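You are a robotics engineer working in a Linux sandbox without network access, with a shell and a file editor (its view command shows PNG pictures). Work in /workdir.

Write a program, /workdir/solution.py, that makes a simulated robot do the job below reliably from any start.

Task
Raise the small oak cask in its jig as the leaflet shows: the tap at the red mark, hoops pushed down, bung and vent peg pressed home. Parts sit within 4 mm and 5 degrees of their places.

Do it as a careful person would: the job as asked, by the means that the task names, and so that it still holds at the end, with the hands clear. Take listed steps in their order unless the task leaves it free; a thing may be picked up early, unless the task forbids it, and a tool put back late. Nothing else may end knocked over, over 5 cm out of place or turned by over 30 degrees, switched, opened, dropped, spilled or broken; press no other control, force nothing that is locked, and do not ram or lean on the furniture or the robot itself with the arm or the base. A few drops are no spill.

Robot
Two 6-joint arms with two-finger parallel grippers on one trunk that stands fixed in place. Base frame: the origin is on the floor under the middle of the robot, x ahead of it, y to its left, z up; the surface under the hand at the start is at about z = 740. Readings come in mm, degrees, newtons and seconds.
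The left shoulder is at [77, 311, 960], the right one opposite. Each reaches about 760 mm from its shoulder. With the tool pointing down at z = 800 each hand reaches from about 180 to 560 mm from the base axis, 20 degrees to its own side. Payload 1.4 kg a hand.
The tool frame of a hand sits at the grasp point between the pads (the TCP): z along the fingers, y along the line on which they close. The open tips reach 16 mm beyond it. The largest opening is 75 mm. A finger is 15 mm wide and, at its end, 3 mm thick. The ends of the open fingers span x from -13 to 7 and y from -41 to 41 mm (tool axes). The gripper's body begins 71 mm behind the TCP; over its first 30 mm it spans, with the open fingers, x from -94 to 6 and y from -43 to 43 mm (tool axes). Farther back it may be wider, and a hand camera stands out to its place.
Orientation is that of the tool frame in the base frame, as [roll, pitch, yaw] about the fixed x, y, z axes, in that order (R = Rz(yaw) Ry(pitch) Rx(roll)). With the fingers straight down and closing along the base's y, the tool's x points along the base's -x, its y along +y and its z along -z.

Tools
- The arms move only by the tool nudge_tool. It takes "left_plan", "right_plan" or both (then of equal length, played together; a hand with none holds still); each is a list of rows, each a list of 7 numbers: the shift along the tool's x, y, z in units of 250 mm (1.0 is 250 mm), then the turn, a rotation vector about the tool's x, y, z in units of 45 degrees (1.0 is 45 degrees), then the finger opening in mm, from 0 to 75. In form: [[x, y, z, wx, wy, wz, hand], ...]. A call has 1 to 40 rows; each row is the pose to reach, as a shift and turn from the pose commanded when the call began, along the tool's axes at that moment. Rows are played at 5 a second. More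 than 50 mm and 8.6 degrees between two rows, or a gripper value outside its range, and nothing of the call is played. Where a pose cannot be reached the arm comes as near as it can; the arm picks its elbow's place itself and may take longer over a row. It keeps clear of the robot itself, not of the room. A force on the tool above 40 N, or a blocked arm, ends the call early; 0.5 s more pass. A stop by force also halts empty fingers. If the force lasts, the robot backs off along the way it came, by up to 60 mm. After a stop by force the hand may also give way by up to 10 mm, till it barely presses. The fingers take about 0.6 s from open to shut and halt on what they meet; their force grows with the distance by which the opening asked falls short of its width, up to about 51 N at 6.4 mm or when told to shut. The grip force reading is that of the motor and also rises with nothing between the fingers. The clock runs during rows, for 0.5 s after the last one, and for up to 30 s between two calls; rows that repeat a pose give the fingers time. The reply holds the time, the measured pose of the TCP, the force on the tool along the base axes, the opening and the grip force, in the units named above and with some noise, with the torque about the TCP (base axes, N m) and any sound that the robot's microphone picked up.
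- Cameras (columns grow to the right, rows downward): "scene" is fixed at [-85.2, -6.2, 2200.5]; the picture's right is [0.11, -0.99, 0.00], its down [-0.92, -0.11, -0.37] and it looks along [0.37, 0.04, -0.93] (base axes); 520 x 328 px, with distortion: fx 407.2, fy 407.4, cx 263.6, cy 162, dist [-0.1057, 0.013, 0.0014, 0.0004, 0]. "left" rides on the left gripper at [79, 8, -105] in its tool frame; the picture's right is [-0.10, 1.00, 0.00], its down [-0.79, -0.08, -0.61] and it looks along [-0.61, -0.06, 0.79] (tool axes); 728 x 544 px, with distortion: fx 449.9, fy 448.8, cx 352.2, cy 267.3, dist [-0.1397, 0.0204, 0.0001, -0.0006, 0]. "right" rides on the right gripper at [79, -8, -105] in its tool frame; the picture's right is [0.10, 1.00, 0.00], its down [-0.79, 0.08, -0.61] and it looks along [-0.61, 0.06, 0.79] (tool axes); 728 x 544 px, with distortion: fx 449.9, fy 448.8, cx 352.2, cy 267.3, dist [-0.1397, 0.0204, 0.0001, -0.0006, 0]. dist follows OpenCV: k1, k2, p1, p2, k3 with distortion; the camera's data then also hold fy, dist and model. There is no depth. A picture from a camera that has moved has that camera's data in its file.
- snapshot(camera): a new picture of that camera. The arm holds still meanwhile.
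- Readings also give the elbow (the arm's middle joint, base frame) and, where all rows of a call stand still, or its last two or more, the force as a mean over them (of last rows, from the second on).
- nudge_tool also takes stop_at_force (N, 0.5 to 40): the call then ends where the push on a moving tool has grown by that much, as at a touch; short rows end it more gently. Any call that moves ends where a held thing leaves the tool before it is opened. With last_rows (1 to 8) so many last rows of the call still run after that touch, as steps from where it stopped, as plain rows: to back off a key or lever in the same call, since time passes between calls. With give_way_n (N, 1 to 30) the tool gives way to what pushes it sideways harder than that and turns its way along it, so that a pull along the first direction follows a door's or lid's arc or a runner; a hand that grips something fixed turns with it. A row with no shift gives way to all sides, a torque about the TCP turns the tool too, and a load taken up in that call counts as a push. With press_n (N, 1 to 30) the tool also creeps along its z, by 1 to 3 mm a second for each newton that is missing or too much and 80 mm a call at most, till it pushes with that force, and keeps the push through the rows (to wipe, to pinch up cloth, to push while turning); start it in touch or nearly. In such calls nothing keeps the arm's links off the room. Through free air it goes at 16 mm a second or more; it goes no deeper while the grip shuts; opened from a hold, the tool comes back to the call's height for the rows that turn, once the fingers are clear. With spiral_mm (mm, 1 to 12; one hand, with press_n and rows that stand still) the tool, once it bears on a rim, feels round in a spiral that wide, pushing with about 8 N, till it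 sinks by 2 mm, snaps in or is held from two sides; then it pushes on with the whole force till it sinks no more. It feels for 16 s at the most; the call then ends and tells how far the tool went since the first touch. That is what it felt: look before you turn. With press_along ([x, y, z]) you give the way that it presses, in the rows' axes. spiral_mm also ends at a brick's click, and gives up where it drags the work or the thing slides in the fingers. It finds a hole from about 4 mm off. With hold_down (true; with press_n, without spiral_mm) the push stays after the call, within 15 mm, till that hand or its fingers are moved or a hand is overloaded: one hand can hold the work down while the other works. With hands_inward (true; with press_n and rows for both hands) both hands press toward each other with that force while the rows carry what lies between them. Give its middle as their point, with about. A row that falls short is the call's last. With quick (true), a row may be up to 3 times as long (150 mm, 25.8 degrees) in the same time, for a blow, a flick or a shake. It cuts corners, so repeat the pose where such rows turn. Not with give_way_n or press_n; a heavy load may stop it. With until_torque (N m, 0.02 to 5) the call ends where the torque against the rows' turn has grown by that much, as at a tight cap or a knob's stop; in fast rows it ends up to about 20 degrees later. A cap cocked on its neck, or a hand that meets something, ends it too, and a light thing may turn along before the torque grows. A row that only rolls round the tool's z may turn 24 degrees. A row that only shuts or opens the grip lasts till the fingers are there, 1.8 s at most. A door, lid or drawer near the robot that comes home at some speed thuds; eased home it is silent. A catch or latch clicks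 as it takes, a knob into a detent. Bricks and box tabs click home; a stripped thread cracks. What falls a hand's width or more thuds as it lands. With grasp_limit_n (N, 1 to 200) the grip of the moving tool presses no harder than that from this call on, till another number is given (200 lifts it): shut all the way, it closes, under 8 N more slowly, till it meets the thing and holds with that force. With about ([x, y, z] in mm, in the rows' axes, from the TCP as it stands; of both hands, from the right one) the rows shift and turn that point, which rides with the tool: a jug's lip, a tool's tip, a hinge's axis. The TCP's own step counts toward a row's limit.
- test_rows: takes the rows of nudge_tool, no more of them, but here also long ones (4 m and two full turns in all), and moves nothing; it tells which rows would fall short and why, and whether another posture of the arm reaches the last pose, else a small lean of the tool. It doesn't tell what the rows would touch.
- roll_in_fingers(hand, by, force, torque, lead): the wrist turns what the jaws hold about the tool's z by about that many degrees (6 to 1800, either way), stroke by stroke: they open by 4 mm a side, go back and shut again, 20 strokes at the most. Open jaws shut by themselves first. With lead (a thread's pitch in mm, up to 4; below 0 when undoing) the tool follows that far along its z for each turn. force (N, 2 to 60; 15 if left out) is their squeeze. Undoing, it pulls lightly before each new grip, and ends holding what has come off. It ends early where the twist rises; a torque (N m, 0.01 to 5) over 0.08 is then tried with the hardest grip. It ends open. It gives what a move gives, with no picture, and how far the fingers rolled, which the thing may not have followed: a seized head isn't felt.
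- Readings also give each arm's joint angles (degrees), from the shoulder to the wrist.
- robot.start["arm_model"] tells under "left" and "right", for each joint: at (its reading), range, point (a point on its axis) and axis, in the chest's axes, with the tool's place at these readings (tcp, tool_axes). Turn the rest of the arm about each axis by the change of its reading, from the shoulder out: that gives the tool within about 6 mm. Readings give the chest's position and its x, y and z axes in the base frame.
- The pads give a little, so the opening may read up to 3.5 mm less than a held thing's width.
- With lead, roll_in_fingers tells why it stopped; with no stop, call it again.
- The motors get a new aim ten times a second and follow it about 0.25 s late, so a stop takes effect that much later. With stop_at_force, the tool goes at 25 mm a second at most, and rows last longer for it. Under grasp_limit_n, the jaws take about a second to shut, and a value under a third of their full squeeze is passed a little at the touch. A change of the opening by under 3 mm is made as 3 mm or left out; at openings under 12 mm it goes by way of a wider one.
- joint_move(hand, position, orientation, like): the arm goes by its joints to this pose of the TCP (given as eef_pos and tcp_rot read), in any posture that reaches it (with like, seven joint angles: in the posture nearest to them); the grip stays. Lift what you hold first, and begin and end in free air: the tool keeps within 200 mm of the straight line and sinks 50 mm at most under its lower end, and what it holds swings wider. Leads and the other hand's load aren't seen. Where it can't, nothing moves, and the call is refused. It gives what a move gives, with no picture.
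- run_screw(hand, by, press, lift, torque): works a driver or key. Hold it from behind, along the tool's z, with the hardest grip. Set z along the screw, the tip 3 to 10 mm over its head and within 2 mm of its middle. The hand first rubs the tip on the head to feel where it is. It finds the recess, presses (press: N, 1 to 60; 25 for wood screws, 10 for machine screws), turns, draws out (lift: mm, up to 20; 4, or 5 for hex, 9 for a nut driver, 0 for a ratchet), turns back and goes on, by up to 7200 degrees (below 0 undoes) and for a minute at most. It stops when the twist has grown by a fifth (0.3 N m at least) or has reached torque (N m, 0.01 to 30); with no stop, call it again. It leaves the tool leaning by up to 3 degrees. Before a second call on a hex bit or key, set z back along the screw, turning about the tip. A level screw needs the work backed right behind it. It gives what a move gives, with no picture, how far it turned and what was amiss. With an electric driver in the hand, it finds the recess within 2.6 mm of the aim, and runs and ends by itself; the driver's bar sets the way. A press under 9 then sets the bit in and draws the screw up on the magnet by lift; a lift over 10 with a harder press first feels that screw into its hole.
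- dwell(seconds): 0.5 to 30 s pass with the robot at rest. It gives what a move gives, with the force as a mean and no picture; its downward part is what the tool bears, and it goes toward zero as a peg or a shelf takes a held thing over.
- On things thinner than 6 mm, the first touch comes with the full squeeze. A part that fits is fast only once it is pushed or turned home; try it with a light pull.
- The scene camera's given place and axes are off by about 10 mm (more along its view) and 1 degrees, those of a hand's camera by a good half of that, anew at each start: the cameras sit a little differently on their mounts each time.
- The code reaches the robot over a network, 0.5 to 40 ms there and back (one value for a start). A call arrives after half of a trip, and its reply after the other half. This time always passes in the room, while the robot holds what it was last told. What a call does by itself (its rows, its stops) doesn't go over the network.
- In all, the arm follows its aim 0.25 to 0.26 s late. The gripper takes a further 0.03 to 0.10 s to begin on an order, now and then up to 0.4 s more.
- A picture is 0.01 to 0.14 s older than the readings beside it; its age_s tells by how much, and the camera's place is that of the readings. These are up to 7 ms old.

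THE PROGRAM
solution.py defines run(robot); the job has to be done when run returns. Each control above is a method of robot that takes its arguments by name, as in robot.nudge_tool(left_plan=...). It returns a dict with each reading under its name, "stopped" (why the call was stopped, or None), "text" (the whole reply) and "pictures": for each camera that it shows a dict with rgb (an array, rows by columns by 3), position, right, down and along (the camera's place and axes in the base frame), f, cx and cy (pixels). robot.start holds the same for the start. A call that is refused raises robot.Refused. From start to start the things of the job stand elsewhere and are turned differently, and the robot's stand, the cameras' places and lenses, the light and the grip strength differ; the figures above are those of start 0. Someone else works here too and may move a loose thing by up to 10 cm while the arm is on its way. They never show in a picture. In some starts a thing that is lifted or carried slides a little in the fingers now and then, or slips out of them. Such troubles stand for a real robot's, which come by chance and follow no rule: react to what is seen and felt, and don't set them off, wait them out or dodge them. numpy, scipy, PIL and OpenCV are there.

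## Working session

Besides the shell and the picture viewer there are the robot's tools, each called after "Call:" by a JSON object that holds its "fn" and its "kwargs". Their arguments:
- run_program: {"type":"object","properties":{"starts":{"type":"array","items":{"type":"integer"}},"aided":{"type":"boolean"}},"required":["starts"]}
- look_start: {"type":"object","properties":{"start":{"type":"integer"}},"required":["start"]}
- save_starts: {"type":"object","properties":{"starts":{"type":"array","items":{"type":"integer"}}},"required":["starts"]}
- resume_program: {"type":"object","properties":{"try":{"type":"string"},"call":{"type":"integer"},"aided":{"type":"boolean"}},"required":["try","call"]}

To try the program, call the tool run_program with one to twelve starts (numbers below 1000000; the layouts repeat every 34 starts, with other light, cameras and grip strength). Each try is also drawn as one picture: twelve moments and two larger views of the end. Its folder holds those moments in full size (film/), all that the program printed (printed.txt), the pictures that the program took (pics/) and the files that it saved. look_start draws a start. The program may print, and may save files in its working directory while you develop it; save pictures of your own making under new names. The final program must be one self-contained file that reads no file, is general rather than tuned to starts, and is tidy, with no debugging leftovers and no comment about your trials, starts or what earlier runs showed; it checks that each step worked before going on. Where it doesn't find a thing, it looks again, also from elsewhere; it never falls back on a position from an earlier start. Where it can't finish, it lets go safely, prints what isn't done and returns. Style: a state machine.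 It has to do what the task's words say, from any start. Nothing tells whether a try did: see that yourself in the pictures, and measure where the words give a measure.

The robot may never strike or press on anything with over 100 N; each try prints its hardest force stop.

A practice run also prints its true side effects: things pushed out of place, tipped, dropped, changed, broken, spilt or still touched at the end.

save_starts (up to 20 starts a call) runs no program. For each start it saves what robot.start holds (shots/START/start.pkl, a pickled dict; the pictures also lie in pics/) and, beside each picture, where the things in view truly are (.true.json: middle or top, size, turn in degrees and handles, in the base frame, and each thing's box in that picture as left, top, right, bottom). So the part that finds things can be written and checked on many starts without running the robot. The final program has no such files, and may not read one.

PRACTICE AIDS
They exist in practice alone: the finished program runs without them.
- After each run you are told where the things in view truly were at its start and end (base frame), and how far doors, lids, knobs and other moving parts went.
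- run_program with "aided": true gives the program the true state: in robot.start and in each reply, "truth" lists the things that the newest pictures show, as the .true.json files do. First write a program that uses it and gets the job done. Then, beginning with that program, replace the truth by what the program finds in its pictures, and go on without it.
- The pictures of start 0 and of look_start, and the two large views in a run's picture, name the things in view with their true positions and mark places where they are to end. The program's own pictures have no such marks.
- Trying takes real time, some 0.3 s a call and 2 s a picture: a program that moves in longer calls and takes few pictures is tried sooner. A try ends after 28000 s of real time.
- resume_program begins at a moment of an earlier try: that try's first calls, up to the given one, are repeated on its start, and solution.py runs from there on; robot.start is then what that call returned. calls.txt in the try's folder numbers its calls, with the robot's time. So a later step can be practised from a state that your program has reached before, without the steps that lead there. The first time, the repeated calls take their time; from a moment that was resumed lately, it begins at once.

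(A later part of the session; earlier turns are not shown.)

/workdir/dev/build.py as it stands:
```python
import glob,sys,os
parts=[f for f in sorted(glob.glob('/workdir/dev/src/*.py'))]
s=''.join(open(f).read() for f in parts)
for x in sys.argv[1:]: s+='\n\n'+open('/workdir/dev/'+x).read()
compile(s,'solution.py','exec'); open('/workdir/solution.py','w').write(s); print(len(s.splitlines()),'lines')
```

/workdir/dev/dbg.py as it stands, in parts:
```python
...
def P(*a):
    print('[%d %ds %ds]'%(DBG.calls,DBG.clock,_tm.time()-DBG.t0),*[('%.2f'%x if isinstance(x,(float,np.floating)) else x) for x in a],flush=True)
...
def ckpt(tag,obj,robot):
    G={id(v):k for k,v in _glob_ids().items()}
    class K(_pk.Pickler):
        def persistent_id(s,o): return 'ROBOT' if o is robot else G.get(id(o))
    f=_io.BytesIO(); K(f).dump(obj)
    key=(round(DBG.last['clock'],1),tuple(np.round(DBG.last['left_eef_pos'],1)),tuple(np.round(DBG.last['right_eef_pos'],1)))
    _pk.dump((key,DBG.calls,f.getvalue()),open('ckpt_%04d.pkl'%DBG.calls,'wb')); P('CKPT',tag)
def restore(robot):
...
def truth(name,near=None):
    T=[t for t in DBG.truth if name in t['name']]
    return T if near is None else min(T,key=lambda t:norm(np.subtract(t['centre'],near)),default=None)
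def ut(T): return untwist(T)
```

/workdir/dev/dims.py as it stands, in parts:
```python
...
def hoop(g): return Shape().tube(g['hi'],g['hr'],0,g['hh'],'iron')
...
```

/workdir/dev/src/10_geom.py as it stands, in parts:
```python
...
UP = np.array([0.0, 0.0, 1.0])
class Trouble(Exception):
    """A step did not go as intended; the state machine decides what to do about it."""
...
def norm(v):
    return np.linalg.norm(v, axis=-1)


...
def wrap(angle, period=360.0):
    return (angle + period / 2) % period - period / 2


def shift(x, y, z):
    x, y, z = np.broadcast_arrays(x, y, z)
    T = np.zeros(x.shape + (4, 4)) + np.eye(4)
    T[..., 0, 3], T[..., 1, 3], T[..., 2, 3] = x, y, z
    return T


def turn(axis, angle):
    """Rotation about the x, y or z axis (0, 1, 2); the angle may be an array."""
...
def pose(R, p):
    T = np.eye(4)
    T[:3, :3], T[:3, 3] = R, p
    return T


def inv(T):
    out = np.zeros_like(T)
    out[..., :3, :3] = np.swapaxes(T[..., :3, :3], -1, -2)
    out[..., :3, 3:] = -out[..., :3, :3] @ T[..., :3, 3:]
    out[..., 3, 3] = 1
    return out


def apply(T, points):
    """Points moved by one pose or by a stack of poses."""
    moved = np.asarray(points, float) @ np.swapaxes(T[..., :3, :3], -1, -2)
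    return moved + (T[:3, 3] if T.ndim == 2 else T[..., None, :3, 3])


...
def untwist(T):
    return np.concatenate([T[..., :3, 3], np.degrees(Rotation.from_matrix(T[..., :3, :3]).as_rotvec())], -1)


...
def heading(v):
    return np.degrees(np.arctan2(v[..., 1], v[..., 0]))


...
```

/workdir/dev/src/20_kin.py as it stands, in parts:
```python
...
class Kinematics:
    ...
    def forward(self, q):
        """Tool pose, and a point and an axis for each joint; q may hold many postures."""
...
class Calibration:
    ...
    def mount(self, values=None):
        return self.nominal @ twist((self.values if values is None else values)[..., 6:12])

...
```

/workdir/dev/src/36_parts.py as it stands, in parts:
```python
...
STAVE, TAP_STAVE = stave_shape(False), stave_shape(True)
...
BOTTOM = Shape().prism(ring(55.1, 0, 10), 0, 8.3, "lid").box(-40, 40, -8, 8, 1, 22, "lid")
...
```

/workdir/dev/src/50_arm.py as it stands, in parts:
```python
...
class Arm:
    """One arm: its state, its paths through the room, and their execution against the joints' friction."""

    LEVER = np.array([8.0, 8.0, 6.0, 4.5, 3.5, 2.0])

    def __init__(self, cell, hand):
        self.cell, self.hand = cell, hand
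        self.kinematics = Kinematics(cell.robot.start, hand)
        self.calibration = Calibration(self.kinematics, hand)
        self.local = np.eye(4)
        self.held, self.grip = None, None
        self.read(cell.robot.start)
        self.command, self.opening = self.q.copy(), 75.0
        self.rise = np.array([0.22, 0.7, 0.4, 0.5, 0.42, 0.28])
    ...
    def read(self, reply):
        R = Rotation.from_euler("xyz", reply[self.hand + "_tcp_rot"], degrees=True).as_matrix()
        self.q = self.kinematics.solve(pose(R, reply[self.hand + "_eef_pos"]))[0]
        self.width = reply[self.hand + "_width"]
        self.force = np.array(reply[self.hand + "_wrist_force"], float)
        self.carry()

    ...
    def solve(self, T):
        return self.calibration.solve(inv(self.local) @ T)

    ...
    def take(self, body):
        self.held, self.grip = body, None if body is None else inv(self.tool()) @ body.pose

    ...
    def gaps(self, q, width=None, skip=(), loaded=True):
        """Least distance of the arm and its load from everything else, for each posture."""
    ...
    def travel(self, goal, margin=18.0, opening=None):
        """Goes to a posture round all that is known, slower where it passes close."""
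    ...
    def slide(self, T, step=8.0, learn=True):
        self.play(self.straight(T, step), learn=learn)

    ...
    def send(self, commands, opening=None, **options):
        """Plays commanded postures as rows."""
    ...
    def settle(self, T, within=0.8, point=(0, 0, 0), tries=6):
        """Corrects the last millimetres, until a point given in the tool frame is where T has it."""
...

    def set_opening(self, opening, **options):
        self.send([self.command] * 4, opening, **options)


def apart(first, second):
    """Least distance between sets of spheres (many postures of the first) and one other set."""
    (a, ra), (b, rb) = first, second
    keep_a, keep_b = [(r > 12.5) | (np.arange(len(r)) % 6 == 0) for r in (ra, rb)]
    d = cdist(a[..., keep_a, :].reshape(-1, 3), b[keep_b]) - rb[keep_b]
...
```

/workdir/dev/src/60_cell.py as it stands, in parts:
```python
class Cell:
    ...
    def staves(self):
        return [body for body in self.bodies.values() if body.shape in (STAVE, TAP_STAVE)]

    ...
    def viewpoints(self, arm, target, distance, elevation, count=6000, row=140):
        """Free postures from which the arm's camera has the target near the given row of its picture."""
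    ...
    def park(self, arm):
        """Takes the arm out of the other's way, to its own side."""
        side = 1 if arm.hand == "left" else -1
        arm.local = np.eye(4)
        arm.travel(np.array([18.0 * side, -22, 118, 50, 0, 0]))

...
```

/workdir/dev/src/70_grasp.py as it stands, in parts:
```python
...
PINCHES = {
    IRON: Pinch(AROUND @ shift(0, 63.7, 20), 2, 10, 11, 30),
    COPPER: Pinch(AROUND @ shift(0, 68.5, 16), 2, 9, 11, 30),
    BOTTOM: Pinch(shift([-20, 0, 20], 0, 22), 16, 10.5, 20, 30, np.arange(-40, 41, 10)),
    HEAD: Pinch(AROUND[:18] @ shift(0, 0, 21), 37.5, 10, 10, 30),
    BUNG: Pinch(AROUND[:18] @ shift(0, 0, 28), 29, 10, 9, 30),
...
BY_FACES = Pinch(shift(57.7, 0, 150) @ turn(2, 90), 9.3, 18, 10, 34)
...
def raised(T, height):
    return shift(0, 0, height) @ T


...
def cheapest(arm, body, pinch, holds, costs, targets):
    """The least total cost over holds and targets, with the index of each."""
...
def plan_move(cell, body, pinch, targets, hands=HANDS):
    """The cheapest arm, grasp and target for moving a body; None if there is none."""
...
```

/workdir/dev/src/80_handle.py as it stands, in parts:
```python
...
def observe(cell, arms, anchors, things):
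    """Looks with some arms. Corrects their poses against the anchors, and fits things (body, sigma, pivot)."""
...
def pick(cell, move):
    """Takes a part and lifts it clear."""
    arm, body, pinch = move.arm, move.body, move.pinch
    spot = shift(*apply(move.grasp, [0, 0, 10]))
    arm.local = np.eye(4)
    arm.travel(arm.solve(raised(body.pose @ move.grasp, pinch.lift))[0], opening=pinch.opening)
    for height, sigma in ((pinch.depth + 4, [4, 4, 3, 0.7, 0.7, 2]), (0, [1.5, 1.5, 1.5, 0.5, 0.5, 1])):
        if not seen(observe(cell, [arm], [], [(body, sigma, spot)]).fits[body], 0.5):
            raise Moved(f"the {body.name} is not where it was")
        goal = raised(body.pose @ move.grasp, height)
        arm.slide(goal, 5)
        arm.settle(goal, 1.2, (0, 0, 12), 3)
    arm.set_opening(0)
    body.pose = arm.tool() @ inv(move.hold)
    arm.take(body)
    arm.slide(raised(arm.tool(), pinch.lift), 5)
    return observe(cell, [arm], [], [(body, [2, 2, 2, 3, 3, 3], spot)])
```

View /workdir/pics/a.png

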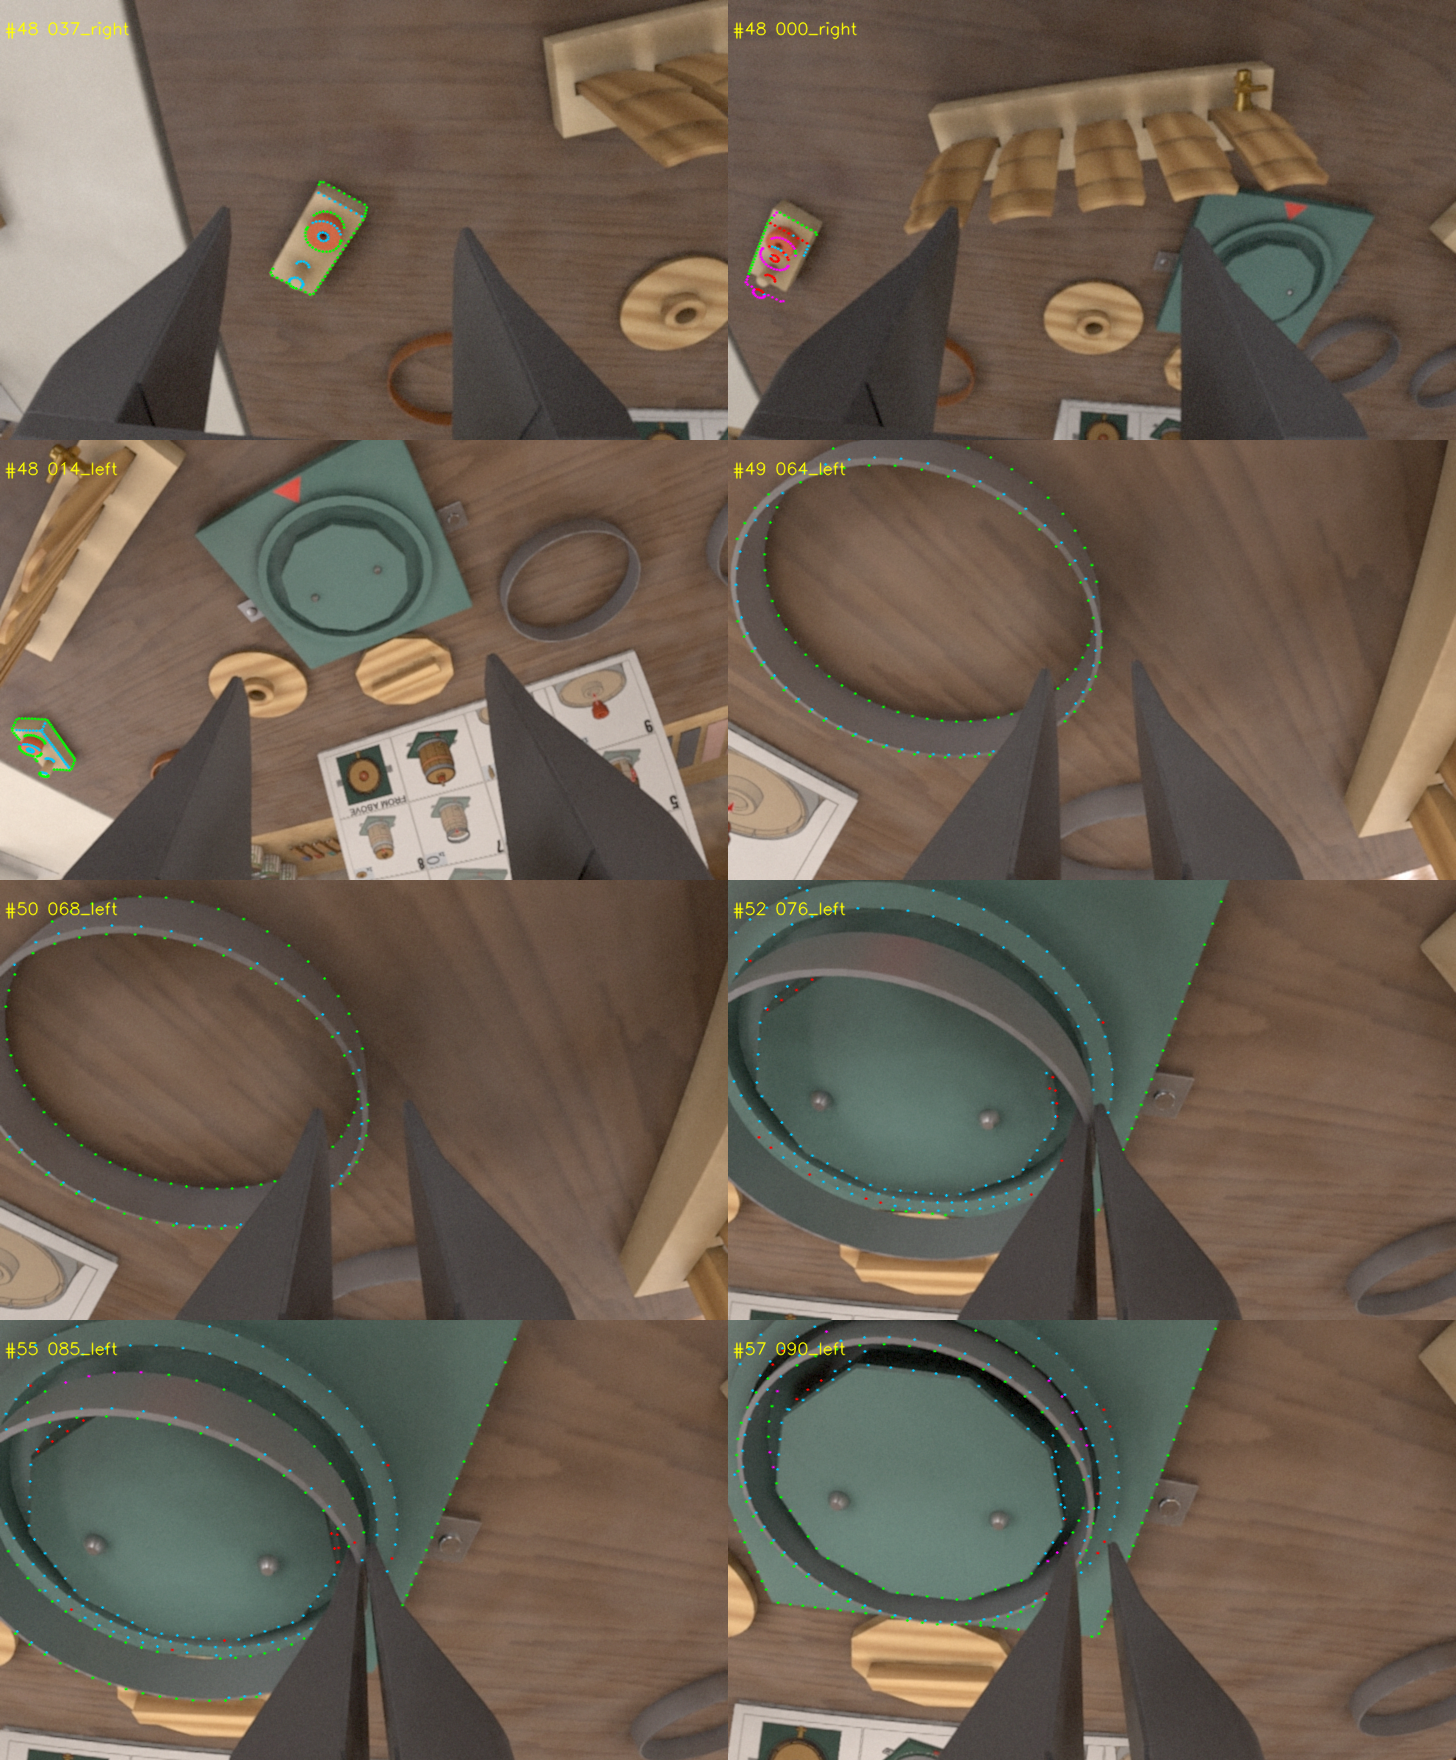

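```bash
cd /workdir/dev; python - <<'E'
p='src/50_arm.py'; s=open(p).read()
s=s.replace('''    def set_opening(self, opening, **options):
        self.send([self.command] * 4, opening, **options)
''','''    def set_opening(self, opening, **options):
        self.send([self.command] * 2, opening, **options)

    def deflection(self, force, point):
        """How far the joints' commands must lead for a point (tool frame) to push with a force (N)."""
        tool, joints, axes = self.kinematics.forward(self.q)
        return np.degrees(np.cross(axes, apply(tool, point) - joints) @ force / 1000 / self.STIFFNESS)
''')
s=s.replace("    LEVER = np.array([8.0, 8.0, 6.0, 4.5, 3.5, 2.0])\n","    LEVER = np.array([8.0, 8.0, 6.0, 4.5, 3.5, 2.0])\n    STIFFNESS = np.array([80.0, 80.0, 80.0, 10.0, 10.0, 10.0])\n")
open(p,'w').write(s)
p='src/80_handle.py'; s=open(p).read()
s=s.replace("    return observe(cell, [arm], [], [(body, [2, 2, 2, 3, 3, 3], spot)])\n","""    skew = norm(untwist(inv(move.grasp) @ move.hold)[3:])
    return observe(cell, [arm], [], [(body, [2, 2, 2, 3, 3, 3 + skew / 3], spot)])


def bring(arm, pinch, targets):
    \"\"\"Carries the held part to above the best of its targets, and returns that one.\"\"\"
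    index = cheapest(arm, arm.held, pinch, inv(arm.grip)[None], np.zeros(1), targets)[2]
    if index is None:
        raise Trouble(f"the {arm.held.name} cannot be set down as it is held")
    arm.local = np.eye(4)
    arm.travel(arm.solve(raised(targets[index], pinch.lift) @ inv(arm.grip))[0])
    return targets[index]


def steer(arm, target, point=(0, 0, 0), within=0.8):
    \"\"\"Moves the held part to a pose, with most care for one of its points.\"\"\"
    goal = target @ inv(arm.grip)
    arm.slide(goal, 5)
    arm.settle(goal, within, apply(arm.grip, point), 4)
""")
open(p,'w').write(s)
E
cat > exp3.py <<'E'
@guarded
def run(robot):
    cell=restore(robot)
    jig=cell.bodies['jig']; hoop=cell.bodies['iron 1']; b=cell.bodies['bottom']; hoop.pose=jig.pose@shift(0,0,15)
    TG=jig.pose@shift(0,0,28.5)@turn(2,[90,-90])
    m=plan_move(cell,b,PINCHES[BOTTOM],TG); arm=m.arm
    P(arm.hand,ut(m.grasp),ut(inv(m.grasp)@m.hold),m.cost)
    o=pick(cell,m); P('picked',arm.width,ut(m.hold@arm.grip),o.doubt)
    T=bring(arm,m.pinch,TG)
    for h in (14,9):
        o=observe(cell,[arm],[jig,hoop],[(b,[1.5,1.5,1.5,2,2,2],np.eye(4))]); P('local',ut(inv(arm.calibration.tool(arm.q))@arm.tool()),'grip',ut(m.hold@arm.grip),o.doubt,'rel',ut(inv(T)@b.pose))
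        steer(arm,raised(T,h)); P('rel',ut(inv(T)@b.pose))
    arm.slide(raised(T,-3)@inv(arm.grip),3); P('down',ut(inv(T)@b.pose),arm.force)
    c=arm.command.copy()
    for f in (4,10,0):
        arm.send([c+arm.deflection(-f*UP,arm.grip[:3,3])]*4); P(f,ut(inv(T)@b.pose),arm.force)
    arm.take(None); arm.set_opening(26); arm.slide(raised(arm.tool(),35),5)
    o=observe(cell,[arm],[jig,hoop],[(b,[1.5,1.5,1.5,2,2,2],np.eye(4))]); P('in jig',ut(inv(T)@b.pose),truth('bottom'))
    ckpt('bottom',cell,robot)
    s=[s for s in cell.staves() if s.shape is TAP_STAVE][0]; TG=(jig.pose@shift(0,0,15)@turn(2,180))[None]
    m=plan_move(cell,s,BY_FACES,TG); arm=m.arm; P(arm.hand,ut(m.grasp),m.cost)
    o=pick(cell,m); P('picked',arm.width,ut(m.hold@arm.grip),o.doubt)
    T=bring(arm,m.pinch,TG); ckpt('held',(cell,m,T),robot)
    other=cell.other(arm); V=[]
    for yaw,el,z,dist in ((0,(20,45),20,(170,260)),(0,(20,50),130,(130,220)),(60,(20,45),20,(170,260)),(60,(20,50),130,(130,220)),(-50,(20,45),20,(170,260)),(-50,(20,50),130,(130,220))):
        g=raised(T,40)@shift(58,0,0)@turn(2,yaw)@shift(-58,0,0)@inv(arm.grip); q,room=arm.solve(g)
        if room<3: P('no',yaw); continue
        if arm.gaps(q[None])[0]<12: cell.park(other)
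        arm.travel(q)
        Q=cell.viewpoints(other,apply(s.pose,[58,0,z]),dist,el,20000,200); Q=Q[other.gaps(Q)>8] if len(Q) else Q
        if not len(Q): P('none',yaw,z); continue
        eye=apply(inv(s.pose),(other.tool(Q)@other.calibration.mount())[:,:3,3])-[58,0,z]
        for want in (-90,0,90):
            d=np.abs(wrap(np.abs(heading(eye))-abs(want))) if want==0 else np.abs(wrap(heading(eye)-want))
            if d.min()<30:
                other.travel(Q[np.argmin(d+norm(eye)/10)]); observe(cell,[other],[],[(s,[3,3,3,1,1,1],np.eye(4))]); P(yaw,z,want,d.min())
E
python build.py dbg.py surv.py exp3.py
```

```text
1590 lines
```

Call:
{"fn": "resume_program", "kwargs": {"try": "009_start0", "call": 90, "aided": true}}

```text
start 0: the program ran to its end; ended at 343 s after 82 calls; force stops 0; side effects: stave is still touched; picture: runs/010_start0/film.png
truly, at the start (base frame, mm): tap stave middle [304.0, -11.0, 821.0], turned -73.0 degrees; oak stave middle [332.0, -57.0, 821.0], turned -73.0 degrees; oak stave middle [347.0, -106.0, 821.0], turned -73.0 degrees; oak stave middle [361.0, -156.0, 821.0], turned -73.0 degrees; oak stave middle [376.0, -206.0, 821.0], turned -73.0 degrees; oak stave middle [452.0, 502.0, 821.0], turned -110.0 degrees; oak stave middle [434.0, 454.0, 821.0], turned -110.0 degrees; oak stave middle [417.0, 404.0, 821.0], turned -110.0 degrees; oak stave middle [398.0, 356.0, 821.0], turned -110.0 degrees; oak stave middle [379.0, 307.0, 821.0], turned -110.0 degrees; iron hoop middle [601.0, 271.0, 750.0], turned -75.0 degrees; iron hoop middle [625.0, 475.0, 750.0], turned -108.0 degrees; copper hoop middle [702.0, -276.0, 748.0], turned -114.0 degrees; cask bottom middle [641.0, 84.0, 751.0],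 turned -83.0 degrees; cask head middle [581.0, -72.0, 750.0], turned -94.0 degrees; rubber bung middle [505.0, -397.0, 761.0], turned -121.0 degrees
truly, at the end (base frame, mm): tap stave middle [425.0, 97.0, 860.0], turned -141.0 degrees; oak stave middle [332.0, -57.0, 821.0], turned -73.0 degrees; oak stave middle [347.0, -106.0, 821.0], turned -73.0 degrees; oak stave middle [361.0, -156.0, 821.0], turned -73.0 degrees; oak stave middle [376.0, -206.0, 821.0], turned -73.0 degrees; oak stave middle [452.0, 502.0, 821.0], turned -110.0 degrees; oak stave middle [434.0, 454.0, 821.0], turned -110.0 degrees; oak stave middle [417.0, 404.0, 821.0], turned -110.0 degrees; oak stave middle [398.0, 356.0, 821.0], turned -110.0 degrees; oak stave middle [379.0, 307.0, 821.0], turned -110.0 degrees; iron hoop middle [490.0, 90.0, 765.0], turned -116.0 degrees; iron hoop middle [625.0, 475.0, 750.0], turned -108.0 degrees; copper hoop middle [702.0, -276.0, 748.0], turned -114.0 degrees; cask bottom middle [490.0, 90.0, 780.0], turned -90.0 degrees; cask head middle [581.0, -72.0, 750.0], turned -94.0 degrees; rubber bung middle [505.0, -397.0, 761.0], turned -121.0 degrees
9s]  fit#6 observe ['114_left'] jig 0.95/0.79/58 iron 1 0.81/0.69/26 bottom 0.94/0.78/44 [-0.1  0.  -0.1  0.   0.   0. ] [ 0. -0.  0. -0. -0. -0.]
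[114 203s 189s] local [ 4.1  0.6  1.   0.3  0.3 -0.2] grip [-2.2  0.1  1.4  0.1  0.1  0.1] [array([0.3, 0.1, 0.1, 0.1, 0.1, 0.3])] rel [-1.1  1.4 14.5  0.3  0.2  0.1]
[119 208s 196s] rel [ 1.8 -0.4  8.5  0.1 -0.   0.3]
[120 210s 198s] down [-0.4  0.1  2.  -0.  -0.   0. ] [0.3 2.1 3.8]
[121 211s 200s] 4 [ 1.3  0.9 -1.3  0.1 -0.3 -0.1] [-2.1  0.5  8.2]
[122 212s 202s] 10 [ 2.8  0.9 -3.1  0.2 -0.7  0. ] [ 0.4  0.5 13.3]
[123 214s 205s] 0 [-0.1  0.1 -0.5 -0.1 -0.  -0.2] [-0.3  0.8  2.7]
[127 218s 210s]  fit#7 observe ['127_left'] jig 0.97/0.72/51 iron 1 0.77/0.87/56 [ 0.4 -0.   0.6 -0.  -0.  -0. ]
[127 218s 210s]  fit#8 observe ['127_left'] jig 0.97/0.77/51 iron 1 0.78/0.87/55 bottom 0.95/0.78/59 [-0.1 -0.5  1.4 -0.  -0.1  0.3] [-0. -0.  0. -0. -0.  0.]
[127 218s 210s] in jig [-0.2 -0.4  0.9 -0.1 -0.2  0.1] [{'name': 'cask bottom', 'centre': [490.0, 90.0, 780.0], 'size': [110.0, 105.0, 22.0], 'yaw': -90.0, 'tilt': 0, 'foot_top_z': [769.0, 791.0]}]
[127 218s 210s] CKPT bottom
[127 218s 210s] right [ 57.7   6.6 148.2 104.1 104.1 -37.9] 3.09
[130 227s 219s]  fit#9 observe ['130_right'] rack 2 stave 0 0.65/0.38/25 [ 9.2 -5.1  3.7  0.  -1.  -0.4]
[135 232s 223s]  fit#10 observe ['135_right'] rack 2 stave 0 0.65/0.47/29 [-0.3 -0.6 -0.  -0.3  0.9  0.4]
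[142 240s 236s]  fit#11 observe ['142_right'] rack 2 stave 0 0.69/0.52/19 [ 1.5 -1.5  0.8  5.2  4.8  2.6]
[142 240s 236s] picked 7.80 [-10.3   8.3   6.6   5.2   4.8   2.6] [array([0.2, 1. , 0.3, 0.6, 0.2, 0.5])]
[144 255s 262s] CKPT held
[150 274s 293s]  fit#12 observe ['150_left'] rack 2 stave 0 0.57/0.58/17 [ 5.3 -0.7 -1.5 -0.2  0.7  0.1]
[150 274s 293s] 0 20 -90 1.07
[153 284s 309s]  fit#13 observe ['153_left'] rack 2 stave 0 0.63/0.29/54 [ 2.2  0.4  0.6 -1.3 -0.1  0.6]
[153 284s 309s] 0 20 0 0.60
[158 299s 331s]  fit#14 observe ['158_left'] rack 2 stave 0 0.42/0.58/34 [ 2.2 -2.4 -2.5  1.5 -4.2  0.6]
[158 299s 331s] 0 130 -90 6.66
[161 308s 345s]  fit#15 observe ['161_left'] rack 2 stave 0 0.90/0.60/55 [-0.8 -1.  -5.2 -4.8 -1.1 -0.4]
[161 308s 345s] 0 130 0 0.33
[161 308s 345s] no 60
[161 308s 345s] no 60
[167 330s 384s]  fit#16 observe ['167_left'] rack 2 stave 0 0.93/0.50/54 [-2.9 -3.3 -6.  -4.4 -2.4 -0.7]
[167 330s 384s] -50 20 0 3.68
[172 343s 407s]  fit#17 observe ['172_left'] rack 2 stave 0 0.85/0.38/51 [-6.2 -1.9 -5.7 -3.8 -0.5 -0.7]
[172 343s 407s] -50 130 0 5.35
```

```bash
cd /workdir; ls; ls dev dev/src runs; wc -l dev/src/*.py dev/*.py
```

```text
dev
pics
runs
shots
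solution.py
start0
dev:
ba1.py
ba2.py
ba3.py
bafinger.py
build.py
core.py
dbg.py
dims.py
edge0.py
errm.py
errm2.py
exp1.py
exp2.py
exp3.py
jigs.pkl
lay.py
lib0.py
off.py
shapes0.py
sheet.py
show.py
src
surv.py
tc1.pkl
tc2.pkl
tc3.pkl
vis0.py
world.py

dev/src:
10_geom.py
20_kin.py
30_shape.py
35_parts.py
36_parts.py
40_sight.py
50_arm.py
60_cell.py
65_find.py
70_grasp.py
80_handle.py

runs:
002_start1
004_start0
005_start0
006_start0
007_start0
007_start4
008_start0
008_start1
008_start2
009_start0
009_start1
010_start0
   119 dev/src/10_geom.py
   144 dev/src/20_kin.py
   152 dev/src/30_shape.py
    23 dev/src/35_parts.py
    36 dev/src/36_parts.py
   297 dev/src/40_sight.py
   248 dev/src/50_arm.py
   164 dev/src/60_cell.py
   122 dev/src/65_find.py
    82 dev/src/70_grasp.py
    65 dev/src/80_handle.py
    55 dev/ba1.py
    54 dev/ba2.py
    29 dev/ba3.py
    69 dev/bafinger.py
     5 dev/build.py
    21 dev/core.py
    73 dev/dbg.py
    68 dev/dims.py
    84 dev/edge0.py
    37 dev/errm.py
    27 dev/errm2.py
    26 dev/exp1.py
    28 dev/exp2.py
    36 dev/exp3.py
    13 dev/lay.py
   116 dev/lib0.py
    32 dev/off.py
    38 dev/shapes0.py
    11 dev/sheet.py
     9 dev/show.py
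    23 dev/surv.py
    43 dev/vis0.py
    34 dev/world.py
  2383 total
```

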